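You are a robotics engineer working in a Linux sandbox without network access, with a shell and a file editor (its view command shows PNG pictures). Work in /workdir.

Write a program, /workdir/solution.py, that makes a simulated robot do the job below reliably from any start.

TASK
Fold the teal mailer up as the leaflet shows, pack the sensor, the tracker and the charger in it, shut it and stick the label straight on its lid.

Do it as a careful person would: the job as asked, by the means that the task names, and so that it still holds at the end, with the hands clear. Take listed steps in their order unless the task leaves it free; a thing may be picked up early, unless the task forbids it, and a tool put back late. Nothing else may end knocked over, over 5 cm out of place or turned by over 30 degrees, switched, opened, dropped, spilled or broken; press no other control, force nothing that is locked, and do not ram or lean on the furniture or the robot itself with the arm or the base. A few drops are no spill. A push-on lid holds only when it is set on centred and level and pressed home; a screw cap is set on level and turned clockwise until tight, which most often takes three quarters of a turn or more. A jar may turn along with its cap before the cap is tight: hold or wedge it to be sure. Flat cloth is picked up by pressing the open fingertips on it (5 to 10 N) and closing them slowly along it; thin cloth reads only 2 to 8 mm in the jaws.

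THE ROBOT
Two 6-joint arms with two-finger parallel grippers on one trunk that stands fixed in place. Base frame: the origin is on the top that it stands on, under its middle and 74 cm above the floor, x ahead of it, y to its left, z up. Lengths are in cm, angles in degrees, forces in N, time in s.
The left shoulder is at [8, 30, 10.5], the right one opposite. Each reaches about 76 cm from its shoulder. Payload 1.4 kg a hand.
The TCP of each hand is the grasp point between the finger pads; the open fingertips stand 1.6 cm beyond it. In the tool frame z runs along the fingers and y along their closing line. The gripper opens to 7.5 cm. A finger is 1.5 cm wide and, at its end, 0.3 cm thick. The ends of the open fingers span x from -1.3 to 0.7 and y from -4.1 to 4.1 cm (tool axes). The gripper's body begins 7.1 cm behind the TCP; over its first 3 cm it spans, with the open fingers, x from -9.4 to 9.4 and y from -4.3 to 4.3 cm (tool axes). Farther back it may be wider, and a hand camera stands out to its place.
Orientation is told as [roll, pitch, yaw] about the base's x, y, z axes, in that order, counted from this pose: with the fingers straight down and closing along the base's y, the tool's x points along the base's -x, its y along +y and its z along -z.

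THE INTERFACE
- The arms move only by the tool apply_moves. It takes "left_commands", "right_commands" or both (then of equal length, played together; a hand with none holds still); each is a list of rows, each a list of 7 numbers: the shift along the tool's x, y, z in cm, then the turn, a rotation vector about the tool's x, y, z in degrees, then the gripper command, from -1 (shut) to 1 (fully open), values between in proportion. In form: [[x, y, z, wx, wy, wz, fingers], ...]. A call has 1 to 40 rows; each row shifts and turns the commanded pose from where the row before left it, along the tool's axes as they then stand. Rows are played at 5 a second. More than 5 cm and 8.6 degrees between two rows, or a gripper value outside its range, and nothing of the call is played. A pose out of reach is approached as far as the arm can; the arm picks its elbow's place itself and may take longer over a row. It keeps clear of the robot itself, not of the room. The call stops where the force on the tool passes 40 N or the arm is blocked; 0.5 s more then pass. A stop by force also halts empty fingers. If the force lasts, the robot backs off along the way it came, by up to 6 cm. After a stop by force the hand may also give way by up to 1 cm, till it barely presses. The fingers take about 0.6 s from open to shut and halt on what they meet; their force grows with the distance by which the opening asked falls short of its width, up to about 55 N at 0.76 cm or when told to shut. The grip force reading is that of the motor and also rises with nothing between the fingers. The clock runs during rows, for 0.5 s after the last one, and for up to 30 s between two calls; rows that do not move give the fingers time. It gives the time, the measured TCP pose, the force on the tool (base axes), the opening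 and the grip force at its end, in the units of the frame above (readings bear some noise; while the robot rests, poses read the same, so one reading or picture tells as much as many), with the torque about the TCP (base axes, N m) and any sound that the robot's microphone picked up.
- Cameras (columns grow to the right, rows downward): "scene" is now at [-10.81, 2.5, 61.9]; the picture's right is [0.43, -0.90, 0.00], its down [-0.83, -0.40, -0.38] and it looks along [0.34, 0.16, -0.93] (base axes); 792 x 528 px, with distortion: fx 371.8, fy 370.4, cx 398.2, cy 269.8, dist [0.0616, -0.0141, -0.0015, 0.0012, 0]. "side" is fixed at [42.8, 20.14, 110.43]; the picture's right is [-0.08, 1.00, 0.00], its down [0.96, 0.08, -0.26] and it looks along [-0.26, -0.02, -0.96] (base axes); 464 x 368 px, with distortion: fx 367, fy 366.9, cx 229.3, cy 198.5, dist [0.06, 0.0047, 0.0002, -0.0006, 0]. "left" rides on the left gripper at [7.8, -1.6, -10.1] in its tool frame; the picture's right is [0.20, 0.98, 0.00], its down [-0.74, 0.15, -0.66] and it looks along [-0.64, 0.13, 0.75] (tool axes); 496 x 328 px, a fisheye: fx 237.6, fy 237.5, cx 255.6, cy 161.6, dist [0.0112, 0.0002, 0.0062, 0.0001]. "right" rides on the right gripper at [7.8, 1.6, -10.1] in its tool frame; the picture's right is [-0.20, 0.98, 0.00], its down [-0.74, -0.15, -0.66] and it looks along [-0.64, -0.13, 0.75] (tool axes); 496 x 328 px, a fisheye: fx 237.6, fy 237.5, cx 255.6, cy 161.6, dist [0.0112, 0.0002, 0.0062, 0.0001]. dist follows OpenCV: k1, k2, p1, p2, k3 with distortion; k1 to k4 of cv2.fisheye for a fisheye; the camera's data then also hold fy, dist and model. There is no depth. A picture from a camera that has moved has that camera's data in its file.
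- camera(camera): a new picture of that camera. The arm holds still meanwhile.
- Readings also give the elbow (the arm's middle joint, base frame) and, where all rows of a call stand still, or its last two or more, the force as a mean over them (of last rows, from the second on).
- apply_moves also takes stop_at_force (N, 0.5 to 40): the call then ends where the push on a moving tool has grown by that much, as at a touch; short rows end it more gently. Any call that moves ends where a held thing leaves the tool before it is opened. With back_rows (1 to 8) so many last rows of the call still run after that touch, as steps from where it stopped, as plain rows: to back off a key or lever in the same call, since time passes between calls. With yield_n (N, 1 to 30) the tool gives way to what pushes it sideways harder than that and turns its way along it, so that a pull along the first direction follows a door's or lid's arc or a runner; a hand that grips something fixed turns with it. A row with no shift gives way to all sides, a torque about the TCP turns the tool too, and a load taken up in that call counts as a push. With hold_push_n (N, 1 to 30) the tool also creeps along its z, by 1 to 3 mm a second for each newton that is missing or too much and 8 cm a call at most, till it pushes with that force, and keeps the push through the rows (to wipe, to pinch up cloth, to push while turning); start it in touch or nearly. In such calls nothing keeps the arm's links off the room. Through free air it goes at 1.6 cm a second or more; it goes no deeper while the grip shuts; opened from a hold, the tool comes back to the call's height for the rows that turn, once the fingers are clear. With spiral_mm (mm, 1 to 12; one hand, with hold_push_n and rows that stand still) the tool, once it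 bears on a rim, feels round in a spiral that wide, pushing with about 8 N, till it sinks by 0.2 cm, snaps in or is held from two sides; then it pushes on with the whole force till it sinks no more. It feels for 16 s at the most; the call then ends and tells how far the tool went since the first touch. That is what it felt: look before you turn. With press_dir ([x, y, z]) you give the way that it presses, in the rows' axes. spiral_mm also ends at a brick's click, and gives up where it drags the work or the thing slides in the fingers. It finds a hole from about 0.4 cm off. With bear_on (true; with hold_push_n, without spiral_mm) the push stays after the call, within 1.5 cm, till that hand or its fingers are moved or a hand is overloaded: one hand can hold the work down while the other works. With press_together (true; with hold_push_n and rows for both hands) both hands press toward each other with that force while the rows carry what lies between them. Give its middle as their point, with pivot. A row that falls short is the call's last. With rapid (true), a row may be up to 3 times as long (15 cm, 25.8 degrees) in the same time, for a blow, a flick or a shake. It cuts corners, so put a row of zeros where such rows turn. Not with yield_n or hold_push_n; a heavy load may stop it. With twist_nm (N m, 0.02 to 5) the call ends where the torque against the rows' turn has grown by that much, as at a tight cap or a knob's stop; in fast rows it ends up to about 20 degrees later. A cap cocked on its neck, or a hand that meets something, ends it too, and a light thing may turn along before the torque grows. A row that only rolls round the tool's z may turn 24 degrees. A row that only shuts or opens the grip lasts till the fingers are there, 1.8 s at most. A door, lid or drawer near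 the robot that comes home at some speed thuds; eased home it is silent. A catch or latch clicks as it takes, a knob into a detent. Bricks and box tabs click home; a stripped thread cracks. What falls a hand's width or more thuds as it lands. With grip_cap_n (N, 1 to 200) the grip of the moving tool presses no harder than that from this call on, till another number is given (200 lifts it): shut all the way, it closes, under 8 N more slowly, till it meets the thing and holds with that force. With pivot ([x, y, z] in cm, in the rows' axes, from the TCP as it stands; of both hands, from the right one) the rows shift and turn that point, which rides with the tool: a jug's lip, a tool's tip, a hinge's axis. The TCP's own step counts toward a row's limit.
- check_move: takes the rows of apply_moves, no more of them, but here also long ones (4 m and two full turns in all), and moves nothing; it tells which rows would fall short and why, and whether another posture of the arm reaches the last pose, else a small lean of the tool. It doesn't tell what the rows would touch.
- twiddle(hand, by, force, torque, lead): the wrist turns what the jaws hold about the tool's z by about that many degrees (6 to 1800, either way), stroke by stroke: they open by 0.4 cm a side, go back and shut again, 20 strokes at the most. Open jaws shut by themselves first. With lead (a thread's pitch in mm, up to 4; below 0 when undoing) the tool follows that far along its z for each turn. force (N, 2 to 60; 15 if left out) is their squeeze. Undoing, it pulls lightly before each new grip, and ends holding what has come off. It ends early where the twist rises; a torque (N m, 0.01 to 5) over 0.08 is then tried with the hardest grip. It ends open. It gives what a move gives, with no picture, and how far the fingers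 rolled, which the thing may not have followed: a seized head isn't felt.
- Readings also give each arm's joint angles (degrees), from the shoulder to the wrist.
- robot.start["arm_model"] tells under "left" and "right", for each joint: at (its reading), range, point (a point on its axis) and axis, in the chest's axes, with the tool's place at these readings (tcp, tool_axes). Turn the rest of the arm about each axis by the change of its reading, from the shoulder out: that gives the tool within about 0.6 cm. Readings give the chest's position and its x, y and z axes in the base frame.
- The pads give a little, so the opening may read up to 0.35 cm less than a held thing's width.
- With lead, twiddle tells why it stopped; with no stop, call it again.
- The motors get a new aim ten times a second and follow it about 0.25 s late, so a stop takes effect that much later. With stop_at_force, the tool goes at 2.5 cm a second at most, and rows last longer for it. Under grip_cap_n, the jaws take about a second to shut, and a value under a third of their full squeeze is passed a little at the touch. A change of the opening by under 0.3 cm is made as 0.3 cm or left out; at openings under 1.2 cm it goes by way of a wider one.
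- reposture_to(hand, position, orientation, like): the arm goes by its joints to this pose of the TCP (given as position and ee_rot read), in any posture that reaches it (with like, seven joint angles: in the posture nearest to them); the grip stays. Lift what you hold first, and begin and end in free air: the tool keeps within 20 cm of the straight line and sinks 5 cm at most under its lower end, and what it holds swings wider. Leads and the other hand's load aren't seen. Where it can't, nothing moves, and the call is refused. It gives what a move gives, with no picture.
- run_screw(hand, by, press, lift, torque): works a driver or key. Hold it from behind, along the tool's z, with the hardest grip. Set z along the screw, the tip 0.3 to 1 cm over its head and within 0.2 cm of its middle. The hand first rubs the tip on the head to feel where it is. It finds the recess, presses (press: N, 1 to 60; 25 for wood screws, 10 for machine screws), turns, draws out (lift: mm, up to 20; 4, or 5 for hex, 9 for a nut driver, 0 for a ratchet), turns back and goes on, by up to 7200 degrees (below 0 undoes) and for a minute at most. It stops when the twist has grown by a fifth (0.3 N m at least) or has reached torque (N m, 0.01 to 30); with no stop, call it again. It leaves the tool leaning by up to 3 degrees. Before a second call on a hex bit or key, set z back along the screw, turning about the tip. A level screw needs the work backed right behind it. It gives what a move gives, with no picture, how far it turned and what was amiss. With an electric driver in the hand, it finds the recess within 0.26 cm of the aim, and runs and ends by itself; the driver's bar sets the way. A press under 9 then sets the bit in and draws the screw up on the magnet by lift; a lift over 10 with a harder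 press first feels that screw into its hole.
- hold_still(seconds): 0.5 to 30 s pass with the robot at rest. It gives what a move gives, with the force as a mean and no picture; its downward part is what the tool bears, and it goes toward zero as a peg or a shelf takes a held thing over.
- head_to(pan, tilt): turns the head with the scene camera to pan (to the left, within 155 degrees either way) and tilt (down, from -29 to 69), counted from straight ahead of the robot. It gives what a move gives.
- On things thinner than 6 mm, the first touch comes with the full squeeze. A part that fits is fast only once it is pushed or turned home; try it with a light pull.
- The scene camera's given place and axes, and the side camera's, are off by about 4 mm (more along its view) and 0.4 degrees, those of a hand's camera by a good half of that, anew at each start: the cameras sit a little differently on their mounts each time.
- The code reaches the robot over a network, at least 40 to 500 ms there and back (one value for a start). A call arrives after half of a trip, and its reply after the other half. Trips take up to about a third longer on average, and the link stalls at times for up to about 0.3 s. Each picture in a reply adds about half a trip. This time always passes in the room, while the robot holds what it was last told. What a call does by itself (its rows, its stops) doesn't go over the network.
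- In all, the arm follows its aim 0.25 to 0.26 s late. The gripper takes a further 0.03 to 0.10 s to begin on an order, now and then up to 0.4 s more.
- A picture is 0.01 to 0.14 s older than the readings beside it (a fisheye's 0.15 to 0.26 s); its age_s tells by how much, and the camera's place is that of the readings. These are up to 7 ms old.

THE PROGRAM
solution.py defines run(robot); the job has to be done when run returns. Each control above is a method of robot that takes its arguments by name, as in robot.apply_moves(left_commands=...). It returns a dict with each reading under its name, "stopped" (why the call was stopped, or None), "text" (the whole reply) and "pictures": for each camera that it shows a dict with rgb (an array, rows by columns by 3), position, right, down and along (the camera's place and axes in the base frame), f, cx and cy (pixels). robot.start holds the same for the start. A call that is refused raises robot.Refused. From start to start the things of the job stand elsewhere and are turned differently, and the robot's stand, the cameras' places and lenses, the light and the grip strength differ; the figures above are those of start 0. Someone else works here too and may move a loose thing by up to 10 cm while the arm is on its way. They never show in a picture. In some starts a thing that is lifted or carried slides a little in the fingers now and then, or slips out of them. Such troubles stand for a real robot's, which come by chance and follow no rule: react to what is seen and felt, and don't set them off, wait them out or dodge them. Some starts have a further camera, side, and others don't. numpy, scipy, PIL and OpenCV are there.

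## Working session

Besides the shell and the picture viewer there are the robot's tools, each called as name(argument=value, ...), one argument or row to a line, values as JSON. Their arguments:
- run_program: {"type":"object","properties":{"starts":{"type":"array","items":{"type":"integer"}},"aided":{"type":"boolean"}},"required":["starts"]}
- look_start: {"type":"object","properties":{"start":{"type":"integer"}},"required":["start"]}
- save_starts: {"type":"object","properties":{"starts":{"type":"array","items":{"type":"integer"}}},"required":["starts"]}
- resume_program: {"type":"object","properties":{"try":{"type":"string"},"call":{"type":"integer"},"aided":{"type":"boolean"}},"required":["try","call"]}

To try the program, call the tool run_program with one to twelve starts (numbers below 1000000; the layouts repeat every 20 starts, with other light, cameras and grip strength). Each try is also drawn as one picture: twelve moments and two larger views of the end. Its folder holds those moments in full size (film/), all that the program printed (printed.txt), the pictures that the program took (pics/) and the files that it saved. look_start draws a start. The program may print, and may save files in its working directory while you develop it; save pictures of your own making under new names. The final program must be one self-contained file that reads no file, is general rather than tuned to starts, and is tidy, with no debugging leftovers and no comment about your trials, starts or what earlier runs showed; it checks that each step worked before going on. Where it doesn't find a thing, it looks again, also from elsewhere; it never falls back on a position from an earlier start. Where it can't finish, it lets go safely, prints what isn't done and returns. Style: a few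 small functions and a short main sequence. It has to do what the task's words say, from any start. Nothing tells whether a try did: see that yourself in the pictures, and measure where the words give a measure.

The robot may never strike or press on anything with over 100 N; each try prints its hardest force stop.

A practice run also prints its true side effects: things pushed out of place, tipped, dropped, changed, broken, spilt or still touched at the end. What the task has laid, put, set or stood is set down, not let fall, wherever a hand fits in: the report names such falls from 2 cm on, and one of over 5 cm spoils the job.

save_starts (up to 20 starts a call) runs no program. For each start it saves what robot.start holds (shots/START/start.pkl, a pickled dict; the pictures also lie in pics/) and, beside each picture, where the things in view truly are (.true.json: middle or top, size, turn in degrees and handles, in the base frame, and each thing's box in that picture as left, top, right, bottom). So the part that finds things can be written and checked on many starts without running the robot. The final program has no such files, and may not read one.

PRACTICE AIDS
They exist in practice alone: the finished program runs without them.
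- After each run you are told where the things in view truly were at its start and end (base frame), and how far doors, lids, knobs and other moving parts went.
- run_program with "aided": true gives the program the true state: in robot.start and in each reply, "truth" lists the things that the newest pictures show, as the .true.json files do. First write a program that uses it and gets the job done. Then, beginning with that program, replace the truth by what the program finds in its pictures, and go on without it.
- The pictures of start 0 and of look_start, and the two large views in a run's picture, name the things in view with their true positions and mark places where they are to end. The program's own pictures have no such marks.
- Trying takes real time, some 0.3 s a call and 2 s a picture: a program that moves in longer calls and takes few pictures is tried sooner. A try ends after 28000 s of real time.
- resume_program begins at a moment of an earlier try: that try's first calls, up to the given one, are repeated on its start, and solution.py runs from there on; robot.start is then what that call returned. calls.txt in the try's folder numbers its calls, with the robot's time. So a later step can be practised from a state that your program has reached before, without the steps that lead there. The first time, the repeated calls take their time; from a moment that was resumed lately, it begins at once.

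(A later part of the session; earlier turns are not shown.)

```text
truly, at the start (base frame, cm): teal mailer middle [25.8, 9.1, 0.2], turned 92.0 degrees; sensor middle [24.7, -21.1, 0.9], turned 88.0 degrees; teal mailer inside top [25.4, 9.1, 0.3], turned 92.0 degrees; tracker middle [13.4, -19.8, 0.9], turned 118.0 degrees; charger middle [1.3, -14.4, 0.9], turned 87.0 degrees; label middle [13.2, 53.2, 7.5], turned 119.0 degrees; teal mailer right front ear middle [34.1, 21.3, 0.2], turned to -0.0 degrees (shut 90.0, open 0.0); teal mailer right inner wall middle [25.3, 29.0, 0.2], turned to 0.0 degrees (shut 90.0, open 0.0); teal mailer right wall top middle [25.4, 25.6, 0.2], turned to 0.0 degrees (shut 90.0, open 0.0); teal mailer right outer wall middle [25.5, 22.1, 0.2], turned to -0.0 degrees (shut 90.0, open 0.0); teal mailer front wall middle [34.6, 9.3, 0.2], turned to -0.0 degrees (shut 90.0, open 0.0); teal mailer left inner wall middle [26.4, -10.8, 0.2], turned to 0.0 degrees (shut 90.0, open 0.0); teal mailer right back ear middle [16.8, 20.8, 0.2], turned to 0.0 degrees (shut 90.0, open 0.0); teal mailer left wall top middle [26.3, -7.4, 0.2], turned to 0.0 degrees (shut 90.0, open 0.0); teal mailer left front ear middle [34.8, -2.6, 0.2], turned to -0.0 degrees (shut 90.0, open 0.0); teal mailer left outer wall middle [26.2, -3.9, 0.2], turned to -0.0 degrees (shut 90.0, open 0.0)
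truly, at the end (base frame, cm): teal mailer middle [25.3, -5.6, 0.2], turned 37.0 degrees; sensor middle [28.9, -2.0, 1.2], turned 127.0 degrees; teal mailer inside top [25.0, -5.3, 0.3], turned 37.0 degrees; charger middle [20.1, -8.6, 1.2], turned 127.0 degrees; label middle [26.5, -4.5, 6.4], turned -144.0 degrees; teal mailer left front ear middle [19.6, -13.8, 3.2], turned to 89.5 degrees (shut 90.0, open 0.0); teal mailer front wall middle [28.7, -10.1, 3.3], turned to 89.5 degrees (shut 90.0, open 0.0); teal mailer tuck flap middle [28.5, -9.9, 3.2], turned to 88.1 degrees (shut 90.0, open 0.0); teal mailer left wall top middle [17.7, -11.3, 6.5], turned to 88.3 degrees (shut 90.0, open 0.0); teal mailer left lid wing middle [18.2, -10.7, 3.9], turned to 89.1 degrees (shut 90.0, open 0.0); teal mailer left outer wall middle [17.4, -11.5, 3.3], turned to 89.6 degrees (shut 90.0, open 0.0); teal mailer left inner wall middle [18.0, -11.1, 3.4], turned to 91.0 degrees (shut 90.0, open 0.0); teal mailer lid middle [25.2, -5.6, 6.2], turned to 91.5 degrees (shut 90.0, open 0.0); label feeder middle [9.6, 51.2, 3.8], turned 118.0 degrees; teal mailer right back ear middle [31.0, 2.6, 3.1], turned to 89.5 degrees (shut 90.0, open 0.0); teal mailer right front ear middle [34.8, -2.4, 3.2], turned to 89.5 degrees (shut 90.0, open 0.0)
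truly, parts that move: teal mailer right front ear turns from 90 (shut) to 0 (open) degrees: -0 at the start, -74.4 to 157.1 on the way, 89.5 at the end; teal mailer right inner wall turns from 90 (shut) to 0 (open) degrees: 0 at the start, 0 to 110 on the way, 96.8 at the end; teal mailer right wall top turns from 90 (shut) to 0 (open) degrees: 0 at the start, 0 to 97.7 on the way, 82.5 at the end; teal mailer right outer wall turns from 90 (shut) to 0 (open) degrees: -0 at the start, -0.4 to 90.6 on the way, 89.6 at the end; teal mailer front wall turns from 90 (shut) to 0 (open) degrees: -0 at the start, -2.8 to 159.9 on the way, 89.5 at the end; teal mailer left inner wall turns from 90 (shut) to 0 (open) degrees: 0 at the start, 0 to 102 on the way, 91 at the end; teal mailer right back ear turns from 90 (shut) to 0 (open) degrees: 0 at the start, -76.5 to 157.3 on the way, 89.5 at the end; teal mailer left wall top turns from 90 (shut) to 0 (open) degrees: 0 at the start, 0 to 98.9 on the way, 88.3 at the end

start 72: the program ran to its end; ended at 1369 s after 552 calls; force stops 0; side effects: none; picture: runs/053_start72/film.png
truly, at the start (base frame, cm): teal mailer middle [21.9, 18.1, 0.2], turned 119.0 degrees; sensor middle [22.1, -15.2, 0.9], turned 74.0 degrees; teal mailer inside top [21.6, 17.9, 0.3], turned 119.0 degrees; tracker middle [13.0, -16.4, 0.9], turned 87.0 degrees; charger middle [3.3, -10.4, 0.9], turned 64.0 degrees; label middle [14.9, 51.8, 7.5], turned 59.0 degrees; teal mailer front wall middle [29.7, 22.2, 0.2], turned to 0.0 degrees (shut 90.0, open 0.0); teal mailer right front ear middle [23.8, 32.7, 0.2], turned to -0.0 degrees (shut 90.0, open 0.0); teal mailer left front ear middle [35.3, 11.7, 0.2],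 turned to -0.0 degrees (shut 90.0, open 0.0); teal mailer right outer wall middle [15.7, 29.5, 0.2], turned to -0.0 degrees (shut 90.0, open 0.0); teal mailer left outer wall middle [28.2, 6.6, 0.2], turned to -0.0 degrees (shut 90.0, open 0.0); teal mailer left wall top middle [29.8, 3.6, 0.2], turned to 0.0 degrees (shut 90.0, open 0.0); teal mailer left inner wall middle [31.5, 0.6, 0.2], turned to 0.0 degrees (shut 90.0, open 0.0); teal mailer back wall middle [14.2, 13.8, 0.2], turned to -0.0 degrees (shut 90.0, open 0.0); teal mailer right back ear middle [8.6, 24.5, 0.2], turned to 0.0 degrees (shut 90.0, open 0.0); teal mailer left back ear middle [20.1, 3.4, 0.2], turned to 0.0 degrees (shut 90.0, open 0.0)
truly, at the end (base frame, cm): teal mailer middle [25.3, -5.4, 0.2], turned 37.0 degrees; sensor middle [28.9, -1.6, 1.2], turned -53.0 degrees; teal mailer inside top [25.0, -5.1, 0.3], turned 37.0 degrees; charger middle [19.7, -7.6, 1.2], turned 125.0 degrees; label middle [26.4, -4.1, 6.4], turned -143.0 degrees; teal mailer left front ear middle [19.6, -13.7, 3.2], turned to 89.5 degrees (shut 90.0, open 0.0); teal mailer front wall middle [28.7, -10.0, 3.3], turned to 89.4 degrees (shut 90.0, open 0.0); teal mailer tuck flap middle [28.5, -9.7, 3.2], turned to 88.1 degrees (shut 90.0, open 0.0); teal mailer left wall top middle [17.6, -11.1, 6.5], turned to 86.4 degrees (shut 90.0, open 0.0); teal mailer left lid wing middle [18.2, -10.5, 3.9], turned to 89.8 degrees (shut 90.0, open 0.0); teal mailer left outer wall middle [17.4, -11.3, 3.3], turned to 89.6 degrees (shut 90.0, open 0.0); teal mailer left inner wall middle [18.0, -10.9, 3.4], turned to 92.9 degrees (shut 90.0, open 0.0); teal mailer lid middle [25.2, -5.4, 6.2], turned to 91.5 degrees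 (shut 90.0, open 0.0); label feeder middle [11.4, 53.9, 3.8], turned 58.0 degrees; teal mailer left back ear middle [15.8, -8.6, 3.1], turned to 89.5 degrees (shut 90.0, open 0.0); teal mailer right back ear middle [31.0, 2.8, 3.1], turned to 89.5 degrees (shut 90.0, open 0.0)
truly, parts that move: teal mailer front wall turns from 90 (shut) to 0 (open) degrees: 0 at the start, 0 to 156.5 on the way, 89.4 at the end; teal mailer right front ear turns from 90 (shut) to 0 (open) degrees: -0 at the start, -63.7 to 156.6 on the way, 89.5 at the end; teal mailer left front ear turns from 90 (shut) to 0 (open) degrees: -0 at the start, -63.7 to 157.4 on the way, 89.5 at the end; teal mailer right outer wall turns from 90 (shut) to 0 (open) degrees: -0 at the start, -0.5 to 90.5 on the way, 89.6 at the end; teal mailer left outer wall turns from 90 (shut) to 0 (open) degrees: -0 at the start, -0.1 to 90.5 on the way, 89.6 at the end; teal mailer left wall top turns from 90 (shut) to 0 (open) degrees: 0 at the start, 0 to 99 on the way, 86.4 at the end; teal mailer left inner wall turns from 90 (shut) to 0 (open) degrees: 0 at the start, 0 to 98.3 on the way, 92.9 at the end; teal mailer back wall turns from 90 (shut) to 0 (open) degrees: -0 at the start, -0.1 to 160.1 on the way, 90.9 at the end

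start 74: the program ran to its end; ended at 1159 s after 522 calls; force stops 0; side effects: none; picture: runs/053_start74/film.png
truly, at the start (base frame, cm): teal mailer middle [23.5, 13.0, 0.2], turned 101.0 degrees; sensor middle [26.9, -18.1, 0.9], turned 127.0 degrees; teal mailer inside top [23.1, 12.9, 0.3], turned 101.0 degrees; tracker middle [17.2, -13.2, 0.9], turned 103.0 degrees; charger middle [7.6, -14.6, 0.9], turned 119.0 degrees; label middle [3.7, 45.2, 7.5], turned 58.0 degrees; teal mailer right front ear middle [29.7, 26.4, 0.2], turned to -0.0 degrees (shut 90.0, open 0.0); teal mailer front wall middle [32.1, 14.7, 0.2], turned to 0.0 degrees (shut 90.0, open 0.0); teal mailer right outer wall middle [21.0, 25.8, 0.2], turned to -0.0 degrees (shut 90.0, open 0.0); teal mailer right wall top middle [20.3, 29.2, 0.2], turned to 0.0 degrees (shut 90.0, open 0.0); teal mailer right inner wall middle [19.7, 32.6, 0.2], turned to 0.0 degrees (shut 90.0, open 0.0); teal mailer left inner wall middle [27.2, -6.5, 0.2], turned to 0.0 degrees (shut 90.0, open 0.0); teal mailer left front ear middle [34.2, 2.9, 0.2], turned to -0.0 degrees (shut 90.0, open 0.0); teal mailer right back ear middle [12.7, 23.1, 0.2], turned to 0.0 degrees (shut 90.0, open 0.0); teal mailer left wall top middle [26.6, -3.2, 0.2], turned to 0.0 degrees (shut 90.0, open 0.0); teal mailer back wall middle [14.8, 11.3, 0.2], turned to -0.0 degrees (shut 90.0, open 0.0)
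truly, at the end (base frame, cm): teal mailer middle [26.2, -5.6, 0.2], turned 22.0 degrees; sensor middle [30.5, -3.1, 1.2], turned 111.0 degrees; teal mailer inside top [26.0, -5.2, 0.3], turned 22.0 degrees; label middle [27.7, -4.4, 6.4], turned -156.0 degrees; teal mailer front wall middle [28.3, -10.9, 3.3], turned to 89.5 degrees (shut 90.0, open 0.0); teal mailer tuck flap middle [28.2, -10.6, 3.2], turned to 88.1 degrees (shut 90.0, open 0.0); teal mailer left front ear middle [18.6, -12.2, 3.2], turned to 89.5 degrees (shut 90.0, open 0.0); teal mailer left wall top middle [17.3, -9.2, 6.5], turned to 83.6 degrees (shut 90.0, open 0.0); teal mailer lid middle [26.1, -5.6, 6.2], turned to 91.5 degrees (shut 90.0, open 0.0); teal mailer left lid wing middle [18.0, -8.8, 3.9], turned to 89.1 degrees (shut 90.0, open 0.0); teal mailer left inner wall middle [17.7, -9.1, 3.4], turned to 95.8 degrees (shut 90.0, open 0.0); teal mailer left outer wall middle [17.0, -9.3, 3.3], turned to 89.6 degrees (shut 90.0, open 0.0); teal mailer right front ear middle [36.2, -5.0, 3.2], turned to 89.5 degrees (shut 90.0, open 0.0); teal mailer right wall top middle [35.0, -2.0, 6.5], turned to 86.5 degrees (shut 90.0, open 0.0); teal mailer right lid wing middle [34.1, -2.2, 3.9], turned to 91.5 degrees (shut 90.0, open 0.0); teal mailer right inner wall middle [34.6, -2.2, 3.4], turned to 92.8 degrees (shut 90.0, open 0.0)
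truly, parts that move: teal mailer right front ear turns from 90 (shut) to 0 (open) degrees: -0 at the start, -69.7 to 154.7 on the way, 89.5 at the end; teal mailer front wall turns from 90 (shut) to 0 (open) degrees: 0 at the start, 0 to 158.4 on the way, 89.5 at the end; teal mailer right outer wall turns from 90 (shut) to 0 (open) degrees: -0 at the start, -0.3 to 90.5 on the way, 89.6 at the end; teal mailer right wall top turns from 90 (shut) to 0 (open) degrees: 0 at the start, 0 to 98.8 on the way, 86.5 at the end; teal mailer right inner wall turns from 90 (shut) to 0 (open) degrees: 0 at the start, 0 to 97.8 on the way, 92.8 at the end; teal mailer left inner wall turns from 90 (shut) to 0 (open) degrees: 0 at the start, 0 to 109.8 on the way, 95.8 at the end; teal mailer left front ear turns from 90 (shut) to 0 (open) degrees: -0 at the start, -69.7 to 155.8 on the way, 89.5 at the end; teal mailer right back ear turns from 90 (shut) to 0 (open) degrees: 0 at the start, -76.7 to 156.4 on the way, 89.5 at the end

start 75: the program ran to its end; ended at 1159 s after 494 calls; force stops 0; side effects: none; picture: runs/053_start75/film.png
truly, at the start (base frame, cm): teal mailer middle [19.3, 23.1, 0.2], turned 102.0 degrees; sensor middle [24.6, -13.9, 0.9], turned 71.0 degrees; teal mailer inside top [18.9, 23.0, 0.3], turned 102.0 degrees; tracker middle [15.6, -9.8, 0.9], turned 90.0 degrees; charger middle [7.4, -7.8, 0.9], turned 101.0 degrees; label middle [7.7, 57.5, 7.5], turned 51.0 degrees; teal mailer front wall middle [27.9, 24.8, 0.2], turned to 0.0 degrees (shut 90.0, open 0.0); teal mailer right front ear middle [25.4, 36.6, 0.2], turned to -0.0 degrees (shut 90.0, open 0.0); teal mailer left front ear middle [30.2, 13.1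, 0.2], turned to -0.0 degrees (shut 90.0, open 0.0); teal mailer right outer wall middle [16.7, 35.8, 0.2], turned to -0.0 degrees (shut 90.0, open 0.0); teal mailer right wall top middle [16.0, 39.2, 0.2], turned to 0.0 degrees (shut 90.0, open 0.0); teal mailer left outer wall middle [22.0, 10.3, 0.2], turned to -0.0 degrees (shut 90.0, open 0.0); teal mailer right inner wall middle [15.3, 42.5, 0.2], turned to 0.0 degrees (shut 90.0, open 0.0); teal mailer left wall top middle [22.7, 6.9, 0.2], turned to 0.0 degrees (shut 90.0, open 0.0); teal mailer back wall middle [10.7, 21.3, 0.2], turned to -0.0 degrees (shut 90.0, open 0.0); teal mailer left inner wall middle [23.4, 3.6, 0.2], turned to 0.0 degrees (shut 90.0, open 0.0)
truly, at the end (base frame, cm): teal mailer middle [25.7, -5.6, 0.2], turned 36.0 degrees; sensor middle [29.4, -2.3, 1.2], turned 125.0 degrees; teal mailer inside top [25.5, -5.3, 0.3], turned 36.0 degrees; charger middle [21.1, -9.1, 1.2], turned 122.0 degrees; label middle [26.9, -4.3, 6.4], turned -147.0 degrees; teal mailer left front ear middle [19.8, -13.7, 3.2], turned to 89.5 degrees (shut 90.0, open 0.0); teal mailer front wall middle [29.0, -10.2, 3.3], turned to 89.4 degrees (shut 90.0, open 0.0); teal mailer tuck flap middle [28.8, -10.0, 3.2], turned to 88.1 degrees (shut 90.0, open 0.0); teal mailer left wall top middle [18.0, -11.2, 6.5], turned to 87.6 degrees (shut 90.0, open 0.0); teal mailer left lid wing middle [18.5, -10.6, 3.9], turned to 89.1 degrees (shut 90.0, open 0.0); teal mailer left outer wall middle [17.7, -11.4, 3.3], turned to 89.6 degrees (shut 90.0, open 0.0); teal mailer left inner wall middle [18.3, -10.9, 3.4], turned to 91.7 degrees (shut 90.0, open 0.0); teal mailer lid middle [25.7, -5.6, 6.2], turned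 to 91.5 degrees (shut 90.0, open 0.0); teal mailer left back ear middle [16.2, -8.7, 3.1], turned to 89.5 degrees (shut 90.0, open 0.0); teal mailer right front ear middle [35.3, -2.6, 3.2], turned to 89.5 degrees (shut 90.0, open 0.0); teal mailer right back ear middle [31.6, 2.5, 3.1], turned to 89.5 degrees (shut 90.0, open 0.0)
truly, parts that move: teal mailer front wall turns from 90 (shut) to 0 (open) degrees: 0 at the start, 0 to 158.7 on the way, 89.4 at the end; teal mailer right front ear turns from 90 (shut) to 0 (open) degrees: -0 at the start, -70.7 to 156.5 on the way, 89.5 at the end; teal mailer left front ear turns from 90 (shut) to 0 (open) degrees: -0 at the start, -70.7 to 157.1 on the way, 89.5 at the end; teal mailer right outer wall turns from 90 (shut) to 0 (open) degrees: -0 at the start, -0.4 to 90.5 on the way, 89.6 at the end; teal mailer right wall top turns from 90 (shut) to 0 (open) degrees: 0 at the start, 0 to 98.8 on the way, 86 at the end; teal mailer left outer wall turns from 90 (shut) to 0 (open) degrees: -0 at the start, -0.1 to 90.5 on the way, 89.6 at the end; teal mailer right inner wall turns from 90 (shut) to 0 (open) degrees: 0 at the start, 0 to 97 on the way, 93.3 at the end; teal mailer left wall top turns from 90 (shut) to 0 (open) degrees: 0 at the start, 0 to 99.1 on the way, 87.6 at the end

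start 76: the program ran to its end; ended at 1142 s after 505 calls; force stops 0; side effects: none; picture: runs/053_start76/film.png
truly, at the start (base frame, cm): teal mailer middle [24.6, 16.6, 0.2], turned 85.0 degrees; sensor middle [26.8, -14.4, 0.9], turned 126.0 degrees; teal mailer inside top [24.2, 16.7, 0.3], turned 85.0 degrees; tracker middle [16.7, -15.7, 0.9], turned 87.0 degrees; charger middle [7.0, -9.6, 0.9], turned 128.0 degrees; label middle [-0.7, 49.0, 7.5], turned 57.0 degrees; teal mailer right front ear middle [34.4, 27.8, 0.2], turned to -0.0 degrees (shut 90.0, open 0.0); teal mailer right outer wall middle [25.8, 29.6, 0.2], turned to -0.0 degrees (shut 90.0, open 0.0); teal mailer right wall top middle [26.2, 33.0, 0.2], turned to 0.0 degrees (shut 90.0, open 0.0); teal mailer front wall middle [33.3, 15.8, 0.2], turned to -0.0 degrees (shut 90.0, open 0.0); teal mailer right inner wall middle [26.5, 36.5, 0.2], turned to 0.0 degrees (shut 90.0, open 0.0); teal mailer right back ear middle [17.1, 29.4, 0.2], turned to 0.0 degrees (shut 90.0, open 0.0); teal mailer left front ear middle [32.1, 3.9, 0.2], turned to -0.0 degrees (shut 90.0, open 0.0); teal mailer back wall middle [15.8, 17.5, 0.2], turned to -0.0 degrees (shut 90.0, open 0.0); teal mailer left outer wall middle [23.4, 3.7, 0.2], turned to -0.0 degrees (shut 90.0, open 0.0); teal mailer left inner wall middle [22.7, -3.2, 0.2], turned to 0.0 degrees (shut 90.0, open 0.0)
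truly, at the end (base frame, cm): teal mailer middle [26.3, -5.5, 0.2], turned 5.0 degrees; sensor middle [31.2, -4.3, 1.2], turned -84.0 degrees; teal mailer inside top [26.3, -5.1, 0.3], turned 5.0 degrees; charger middle [20.6, -4.9, 1.2], turned 94.0 degrees; label middle [27.7, -5.4, 6.4], turned -175.0 degrees; teal mailer front wall middle [26.8, -11.1, 3.3], turned to 89.5 degrees (shut 90.0, open 0.0); teal mailer tuck flap middle [26.8, -10.8, 3.2], turned to 88.1 degrees (shut 90.0, open 0.0); teal mailer right front ear middle [36.1, -7.7, 3.2], turned to 89.5 degrees (shut 90.0, open 0.0); teal mailer lid middle [26.3, -5.4, 6.2], turned to 91.5 degrees (shut 90.0, open 0.0); teal mailer right wall top middle [35.8, -4.6, 6.5], turned to 88.1 degrees (shut 90.0, open 0.0); teal mailer left front ear middle [17.1, -9.5, 3.2], turned to 89.5 degrees (shut 90.0, open 0.0); teal mailer right lid wing middle [34.9, -4.5, 3.9], turned to 90.3 degrees (shut 90.0, open 0.0); teal mailer right inner wall middle [35.4, -4.6, 3.4], turned to 91.3 degrees (shut 90.0, open 0.0); teal mailer right outer wall middle [36.1, -4.5, 3.3], turned to 89.6 degrees (shut 90.0, open 0.0); teal mailer left wall top middle [16.8, -6.4, 6.5], turned to 86.2 degrees (shut 90.0, open 0.0); teal mailer left lid wing middle [17.6, -6.2, 3.9], turned to 89.1 degrees (shut 90.0, open 0.0)
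truly, parts that move: teal mailer right front ear turns from 90 (shut) to 0 (open) degrees: -0 at the start, -77.2 to 156.2 on the way, 89.5 at the end; teal mailer right outer wall turns from 90 (shut) to 0 (open) degrees: -0 at the start, -0.5 to 90.5 on the way, 89.6 at the end; teal mailer right wall top turns from 90 (shut) to 0 (open) degrees: 0 at the start, 0 to 98.8 on the way, 88.1 at the end; teal mailer front wall turns from 90 (shut) to 0 (open) degrees: -0 at the start, -0.3 to 160.7 on the way, 89.5 at the end; teal mailer right inner wall turns from 90 (shut) to 0 (open) degrees: 0 at the start, 0 to 95 on the way, 91.3 at the end; teal mailer right back ear turns from 90 (shut) to 0 (open) degrees: 0 at the start, -77 to 158 on the way, 89.5 at the end; teal mailer left front ear turns from 90 (shut) to 0 (open) degrees: -0 at the start, -77.2 to 157.1 on the way, 89.5 at the end; teal mailer back wall turns from 90 (shut) to 0 (open) degrees: -0 at the start, -0 to 160.6 on the way, 90.9 at the end

start 77: the program ran to its end; ended at 1121 s after 513 calls; force stops 0; side effects: none; picture: runs/053_start77/film.png
truly, at the start (base frame, cm): teal mailer middle [21.2, 16.1, 0.2], turned 100.0 degrees; sensor middle [28.4, -13.7, 0.9], turned 85.0 degrees; teal mailer inside top [20.8, 16.0, 0.3], turned 100.0 degrees; tracker middle [12.0, -10.0, 0.9], turned 80.0 degrees; charger middle [4.0, -14.8, 0.9], turned 74.0 degrees; label middle [9.1, 49.6, 7.5], turned 72.0 degrees; teal mailer right front ear middle [27.6, 29.4, 0.2], turned to -0.0 degrees (shut 90.0, open 0.0); teal mailer front wall middle [29.8, 17.6, 0.2], turned to 0.0 degrees (shut 90.0, open 0.0); teal mailer right outer wall middle [18.9, 28.9, 0.2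], turned to -0.0 degrees (shut 90.0, open 0.0); teal mailer right wall top middle [18.3, 32.3, 0.2], turned to 0.0 degrees (shut 90.0, open 0.0); teal mailer right inner wall middle [17.7, 35.7, 0.2], turned to 0.0 degrees (shut 90.0, open 0.0); teal mailer left front ear middle [31.8, 5.8, 0.2], turned to -0.0 degrees (shut 90.0, open 0.0); teal mailer right back ear middle [10.5, 26.3, 0.2], turned to 0.0 degrees (shut 90.0, open 0.0); teal mailer left inner wall middle [24.7, -3.5, 0.2], turned to 0.0 degrees (shut 90.0, open 0.0); teal mailer left outer wall middle [23.5, 3.3, 0.2], turned to -0.0 degrees (shut 90.0, open 0.0); teal mailer back wall middle [12.5, 14.5, 0.2], turned to -0.0 degrees (shut 90.0, open 0.0)
truly, at the end (base frame, cm): teal mailer middle [25.6, -5.8, 0.2], turned 36.0 degrees; sensor middle [29.0, -2.4, 1.2], turned 127.0 degrees; teal mailer inside top [25.3, -5.5, 0.3], turned 36.0 degrees; charger middle [20.3, -8.3, 1.2], turned 124.0 degrees; label middle [26.6, -4.7, 6.4], turned -145.0 degrees; teal mailer left front ear middle [19.8, -14.0, 3.2], turned to 89.5 degrees (shut 90.0, open 0.0); teal mailer front wall middle [28.9, -10.4, 3.3], turned to 89.4 degrees (shut 90.0, open 0.0); teal mailer tuck flap middle [28.7, -10.1, 3.2], turned to 88.3 degrees (shut 90.0, open 0.0); teal mailer left wall top middle [17.9, -11.4, 6.5], turned to 88.3 degrees (shut 90.0, open 0.0); teal mailer left lid wing middle [18.4, -10.9, 3.9], turned to 89.1 degrees (shut 90.0, open 0.0); teal mailer left outer wall middle [17.6, -11.6, 3.3], turned to 89.6 degrees (shut 90.0, open 0.0); teal mailer left inner wall middle [18.2, -11.2, 3.4], turned to 91.0 degrees (shut 90.0, open 0.0); teal mailer lid middle [25.5, -5.7, 6.2], turned to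 91.3 degrees (shut 90.0, open 0.0); teal mailer left back ear middle [16.1, -8.9, 3.1], turned to 89.5 degrees (shut 90.0, open 0.0); teal mailer right front ear middle [35.1, -2.7, 3.2], turned to 89.5 degrees (shut 90.0, open 0.0); teal mailer right back ear middle [31.4, 2.3, 3.1], turned to 89.5 degrees (shut 90.0, open 0.0)
truly, parts that move: teal mailer right front ear turns from 90 (shut) to 0 (open) degrees: -0 at the start, -67.5 to 156.5 on the way, 89.5 at the end; teal mailer front wall turns from 90 (shut) to 0 (open) degrees: 0 at the start, 0 to 157.8 on the way, 89.4 at the end; teal mailer right outer wall turns from 90 (shut) to 0 (open) degrees: -0 at the start, -0.6 to 90.5 on the way, 89.6 at the end; teal mailer right wall top turns from 90 (shut) to 0 (open) degrees: 0 at the start, 0 to 98.8 on the way, 86.1 at the end; teal mailer right inner wall turns from 90 (shut) to 0 (open) degrees: 0 at the start, 0 to 99.1 on the way, 93.2 at the end; teal mailer left front ear turns from 90 (shut) to 0 (open) degrees: -0 at the start, -67.5 to 156.8 on the way, 89.5 at the end; teal mailer right back ear turns from 90 (shut) to 0 (open) degrees: 0 at the start, -77.4 to 157.8 on the way, 89.5 at the end; teal mailer left inner wall turns from 90 (shut) to 0 (open) degrees: 0 at the start, 0 to 96.8 on the way, 91 at the end
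```

```bash
cd /workdir; ls runs | tail -15; wc -l dev/*.py | tail -40
```

```text
050_start55
051_start55
052_start55
053_start61
053_start63
053_start64
053_start65
053_start67
053_start69
053_start71
053_start72
053_start74
053_start75
053_start76
053_start77
    16 dev/t2.py
    15 dev/t20.py
     3 dev/t21.py
     5 dev/t22.py
    17 dev/t23.py
    30 dev/t24.py
    13 dev/t25.py
    31 dev/t26.py
    20 dev/t27.py
     8 dev/t28.py
     8 dev/t29.py
    24 dev/t3.py
    21 dev/t30.py
    20 dev/t4.py
    14 dev/t5.py
     7 dev/t6.py
    12 dev/t7.py
     6 dev/t8.py
    20 dev/t9.py
    23 dev/tc.py
     9 dev/te.py
     8 dev/tj.py
    18 dev/tk.py
    30 dev/tm.py
    12 dev/tr.py
    19 dev/tv.py
    21 dev/u1.py
     7 dev/u2.py
     7 dev/u3.py
    10 dev/u4.py
     8 dev/u5.py
    18 dev/u6.py
    11 dev/u7.py
     5 dev/u8.py
    15 dev/u9.py
    12 dev/v1.py
    14 dev/v2.py
     4 dev/v3.py
     7 dev/v4.py
  3527 total
```

```bash
cd /workdir; cat dev/pack.py
```

```text
from lid import *

SLOTS = {"sensor": 5.2, "charger": -5.2, "tracker": 0.0}


def holding(job, name):
    if abs(job.right.gap - SIZES[name][1]) > 0.8:
        raise Stuck(f"the {name} is not in the fingers")


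def come_over(job, name, thing, grasp):
    """Bring the hand over a thing and, after a closer look from it, down to just above; tells the aim on the thing."""
    arm = job.right
    job.travel({arm: thing.aim(*grasp).but(by=7 * Z, gap=OPEN)})
    closer = find_thing(name, job.plan((thing.x, thing.y), 16, SIZES[name][2], arm))
    job.compare_thing(name, closer, arm)  # DEV
    if closer:
        closer = Frame(closer.x, closer.y, thing.yaw + wrapped(closer.yaw - thing.yaw, 180))
        if closer.differs(thing, 2, 15):
            raise Stuck(f"the {name} has been moved")
    aim = (closer or thing).aim(*grasp)
    job.move({arm: aim.but(by=2.5 * Z)}, 10, rest=1)
    job.settle([arm])
    if np.linalg.norm((arm.pose()[0] - aim.p)[:2]) > 0.8:
        raise Stuck(f"the hand does not get over the {name}")
    return aim


def take(job, name, thing, grasp):
    arm, aim = job.right, come_over(job, name, thing, grasp)
    job.move({arm: [aim, aim, aim.but(gap=0)]}, 8, rest=4)
    show(job, arm, tag=name)  # DEV
    job.lift(arm, by=5)
    holding(job, name)


def set_down(job, name, aim, opening):
    arm = job.right
    job.move({arm: aim.but(by=1.5 * Z)}, 10, rest=1)
    job.settle([arm])
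    job.move({arm: [aim, aim.but(force=-3 * Z)]}, 5, rest=1)
    show(job, arm, tag='down')  # DEV
    holding(job, name)
    aim = aim.but(p=(*aim.p[:2], max(aim.p[2], arm.pose()[0][2])))
    loose = aim.but(gap=arm.gap + opening)
    job.move({arm: [aim] + [loose] * 3 + [loose.but(by=-3 * aim.R[:, 2]), loose.but(by=5 * Z - 3 * aim.R[:, 2])]})


def reachable_grasp(job, name, thing, tilts, room):
    """The first grasp across a thing's width, told in its frame, that the right hand has room for."""
    for tilt in tilts:
        for heading in (0, 180):
            grasp = (0, 0, 0.5), hand(heading, tilt), SIZES[name][1] + 2.4
            aim = thing.aim(*grasp)
            if job.right.reaches([aim, aim.but(by=7 * Z)], room) and job.allows(job.right, aim):
                return grasp
    return None


def draw_out(job, name, thing):
    """Slide a thing that lies too near the mast or the arm's foot toward the open table beside the mailer."""
    shift = (23, min(-12, surface(job.box, job.folds)[:, 1].min() - 5), 0) - thing.at((0, 0, 0))
    shift *= min(1, 15 / np.linalg.norm(shift))
    presses = [((0, 0, SIZES[name][2]), hand(heading, tilt)) for heading in range(0, 360, 15) for tilt in (-15, 15)]
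    press = max(presses, key=lambda press: min(job.right.room(thing.aim(*press).but(by=by)) for by in (0, 7 * Z, shift)))
    drag(job, job.right, come_over(job, name, thing, press), shift)


def parking(job, name):
    return {"sensor": Frame(job.edge - 12.7, -32, -80), "tracker": Frame(job.edge - 4.2, -35, 0), "charger": Frame(job.edge - 4.2, -28, 0)}[name]


def park(job, name):
    """Put a thing by, beyond the sweep of the blank and where it is easy to take again."""
    thing = job.find(name)
    grasp = reachable_grasp(job, name, thing, (20, 10, 0, -10, -20), 3)
    if grasp is None:
        draw_out(job, name, thing)
        return
    down, _ = first_reached(job.right, ([aim, aim.but(by=5 * Z)] for by in (0, 180, 15, -15, 165, 195)
                                        for aim in [parking(job, name).aim((0, 0, 0.5), turn(Z, by) @ grasp[1])]))
    take(job, name, thing, grasp)
    job.travel({job.right: down.but(by=5 * Z)})
    holding(job, name)
    set_down(job, name, down, 1.6)


def clear_table(job):
    for name in ("sensor", "tracker", "charger"):
        job.insist(lambda: park(job, name), lambda: not job.find(name).differs(parking(job, name), 2.5, 180), f"the {name} lies in the way", tries=7)


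def put_in(job, name):
    arm, thing = job.right, job.find(name)
    grasp = reachable_grasp(job, name, thing, (20, 10, 30), 0.7)
    if grasp is None:
        park(job, name)
        raise Stuck(f"the {name} had to be turned first")
    take(job, name, thing, grasp)
    job.lift(arm, by=4)
    job.look()
    down = job.box.aim((-0.4, SLOTS[name], 0.8), hand(180, 20, -2.3 * SLOTS[name]))
    job.travel({arm: down.but(by=9 * Z - 2 * down.R[:, 2] * (1, 1, 0))})
    holding(job, name)
    job.move({arm: down.but(by=-4 * down.R[:, 2])})
    set_down(job, name, down, 0.8)
    job.lift(arm, by=3)


def left_out(job, name):
    thing = find_thing(name, job.plan((17, -8), 38, SIZES[name][2]))
    job.compare_thing(name, thing, None)  # DEV
    return thing and (np.abs(job.box.local(thing.at((0, 0, 0)))) > (5.65, 9.8, 1)).any()


def pack(job):
    """Turn the box so that the label will go on easily, and lay the three things in it side by side."""
    (_, skew, _), _ = choose_grip(job.left, find_label(job))
    place_box(job, 8, -6, -55 - max(skew, 0))
    for name in SLOTS:
        job.insist(lambda: put_in(job, name), lambda: not left_out(job, name), f"the {name} is not in the mailer", tries=5)
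```

```bash
cd /workdir
cut -c1-220 runs/053_start64/log.txt | grep -v truth | tail -70
```

```text
     ! 190 286.6 right hand out of reach, a: row 1 (row 1: the arm would meet the robot's body; short by 2.4 cm and 7.0 degrees)
     ! 192 288.2 right hand out of reach, a: row 1 (row 1: the arm would meet the robot's body; short by 2.0 cm and 7.0 degrees)
     ! 194 289.8 right hand out of reach, a: row 1 (row 1: the arm would meet the robot's body; short by 1.5 cm and 7.0 degrees)
     ! 196 291.4 right hand out of reach, a: row 1 (row 1: the arm would meet the robot's body; short by 1.6 cm and 8.0 degrees)
     ! 198 293.0 right hand out of reach, a: row 1 (row 1: the arm would meet the robot's body; short by 1.7 cm and 8.0 degrees)
  F 200 charger right None true [-4.7, -11.1, 0.9] 103.0 z 0.9 tilt 0 
     ! 201 295.6 right hand out of reach, a: row 1 (row 1: the arm would meet the robot's body; short by 2.1 cm and 8.0 degrees)
     ! 203 297.7 right hand out of reach, a: row 1 (row 1: the arm would meet the robot's body; short by 1.7 cm and 7.0 degrees)
     ! 205 299.8 right hand out of reach, a: row 1 (row 1: the arm would meet the robot's body; short by 1.6 cm and 7.0 degrees)
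     ! 207 301.4 right hand out of reach, a: row 1 (row 1: the arm would meet the robot's body; short by 1.7 cm and 7.0 degrees)
     ! 209 303.0 right hand out of reach, a: row 1 (row 1: the arm would meet the robot's body; short by 1.6 cm and 7.0 degrees)
     ! 211 305.1 right hand out of reach, a: row 1 (row 1: the arm would meet the robot's body; short by 2.0 cm and 8.0 degrees)
     ! 213 306.7 right hand out of reach, a: row 1 (row 1: the arm would meet the robot's body; short by 2.1 cm and 8.0 degrees)
Starting this step again: the hand does not get over the charger.
     ? IK right 2.4 [105. -13. 103.  89.  95. -32.]
     ! 215 308.3 right hand out of reach, a: row 1 (row 1: the arm would meet the robot's body; short by 0.4 cm and 1.0 degrees)
     ? IK right 2.4 [105. -13. 103.  89.  95. -32.]
     ? IK right 0.9 [ -9.  -2. 100.  72.  88.  -9.]
  l 219 319.4 [1.4] [22.8 17.2 -7.3] err [-0.   0.  -0.3]
  AGAIN 6 the charger lies in the way
  F 220 charger scene [ -4.7 -10.8 102.4] err [-0.   0.3 -0.6] z 0.9 tilt 0 
     ! 221 329.1 right hand out of reach, a: row 35 (row 35: the arm would meet the robot's body; short by 0.7 cm and 2.0 degrees)
     ! 223 330.7 right hand out of reach, a: row 1 (row 1: the arm would meet the robot's body; short by 2.3 cm and 6.0 degrees)
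     ! 225 332.3 right hand out of reach, a: row 1 (row 1: the arm would meet the robot's body; short by 1.6 cm and 5.0 degrees)
     ! 227 333.9 right hand out of reach, a: row 1 (row 1: the arm would meet the robot's body; short by 2.4 cm and 6.0 degrees)
     ! 229 335.5 right hand out of reach, a: row 1 (row 1: the arm would meet the robot's body; short by 2.3 cm and 7.0 degrees)
     ! 231 337.1 right hand out of reach, a: row 1 (row 1: the arm would meet the robot's body; short by 2.0 cm and 7.0 degrees)
     ! 233 338.7 right hand out of reach, a: row 1 (row 1: the arm would meet the robot's body; short by 1.6 cm and 7.0 degrees)
     ! 235 340.3 right hand out of reach, a: row 1 (row 1: the arm would meet the robot's body; short by 1.6 cm and 8.0 degrees)
     ! 237 341.9 right hand out of reach, a: row 1 (row 1: the arm would meet the robot's body; short by 1.7 cm and 8.0 degrees)
  F 239 charger right None true [-4.7, -11.1, 0.9] 103.0 z 0.9 tilt 0 
     ! 240 344.0 right hand out of reach, a: row 1 (row 1: the arm would meet the robot's body; short by 1.8 cm and 8.0 degrees)
     ! 242 345.6 right hand out of reach, a: row 1 (row 1: the arm would meet the robot's body; short by 1.8 cm and 7.0 degrees)
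     ! 244 347.7 right hand out of reach, a: row 1 (row 1: the arm would meet the robot's body; short by 1.7 cm and 7.0 degrees)
     ! 246 349.8 right hand out of reach, a: row 1 (row 1: the arm would meet the robot's body; short by 1.6 cm and 7.0 degrees)
     ! 248 351.4 right hand out of reach, a: row 1 (row 1: the arm would meet the robot's body; short by 1.7 cm and 7.0 degrees)
     ! 250 353.0 right hand out of reach, a: row 1 (row 1: the arm would meet the robot's body; short by 1.9 cm and 8.0 degrees)
     ! 252 354.6 right hand out of reach, a: row 1 (row 1: the arm would meet the robot's body; short by 2.0 cm and 8.0 degrees)
Starting this step again: the hand does not get over the charger.
     ? IK right 2.3 [105. -13. 104.  89.  95. -33.]
     ! 254 356.2 right hand out of reach, a: row 1 (row 1: the arm would meet the robot's body; short by 0.4 cm and 1.0 degrees)
     ? IK right 2.3 [105. -13. 104.  89.  95. -33.]
     ? IK right 0.9 [ -9.  -2. 100.  72.  88.  -9.]
  l 258 365.1 [1.4] [22.8 17.2 -7.3] err [-0.   0.  -0.3]
  AGAIN 7 the charger lies in the way
  F 259 charger scene [ -4.7 -10.8 102.5] err [-0.   0.3 -0.5] z 0.9 tilt 0 
     ! 260 374.7 right hand out of reach, a: row 34 (row 34: the arm would meet the robot's body; short by 0.6 cm and 2.0 degrees)
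     ! 262 376.3 right hand out of reach, a: row 1 (row 1: the arm would meet the robot's body; short by 2.1 cm and 6.0 degrees)
     ! 264 377.9 right hand out of reach, a: row 1 (row 1: the arm would meet the robot's body; short by 1.7 cm and 5.0 degrees)
     ! 266 379.5 right hand out of reach, a: row 1 (row 1: the arm would meet the robot's body; short by 2.3 cm and 7.0 degrees)
     ! 268 381.1 right hand out of reach, a: row 1 (row 1: the arm would meet the robot's body; short by 2.4 cm and 7.0 degrees)
     ! 270 382.7 right hand out of reach, a: row 1 (row 1: the arm would meet the robot's body; short by 1.9 cm and 7.0 degrees)
     ! 272 384.3 right hand out of reach, a: row 1 (row 1: the arm would meet the robot's body; short by 1.4 cm and 7.0 degrees)
     ! 274 385.9 right hand out of reach, a: row 1 (row 1: the arm would meet the robot's body; short by 1.6 cm and 8.0 degrees)
     ! 276 387.5 right hand out of reach, a: row 1 (row 1: the arm would meet the robot's body; short by 1.8 cm and 8.0 degrees)
  F 278 charger right None true [-4.7, -11.1, 0.9] 103.0 z 0.9 tilt 0 
     ! 279 390.1 right hand out of reach, a: row 1 (row 1: the arm would meet the robot's body; short by 1.9 cm and 8.0 degrees)
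     ! 281 392.2 right hand out of reach, a: row 1 (row 1: the arm would meet the robot's body; short by 1.8 cm and 7.0 degrees)
     ! 283 393.8 right hand out of reach, a: row 1 (row 1: the arm would meet the robot's body; short by 1.7 cm and 7.0 degrees)
     ! 285 395.9 right hand out of reach, a: row 1 (row 1: the arm would meet the robot's body; short by 1.6 cm and 7.0 degrees)
     ! 287 397.5 right hand out of reach, a: row 1 (row 1: the arm would meet the robot's body; short by 1.6 cm and 7.0 degrees)
     ! 289 399.6 right hand out of reach, a: row 1 (row 1: the arm would meet the robot's body; short by 2.0 cm and 8.0 degrees)
     ! 291 401.2 right hand out of reach, a: row 1 (row 1: the arm would meet the robot's body; short by 1.9 cm and 8.0 degrees)
Starting this step again: the hand does not get over the charger.
     ? IK right 2.3 [105. -13. 104.  89.  95. -32.]
     ! 293 402.8 right hand out of reach, a: row 1 (row 1: the arm would meet the robot's body; short by 0.5 cm and 1.0 degrees)
     ? IK right 2.3 [105. -13. 104.  89.  95. -32.]
     ? IK right 0.9 [ -9.  -2. 100.  72.  88.  -9.]
  l 297 412.7 [1.4] [22.8 17.2 -7.3] err [-0.   0.  -0.3]
STUCK Stuck('the charger lies in the way') 297
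```

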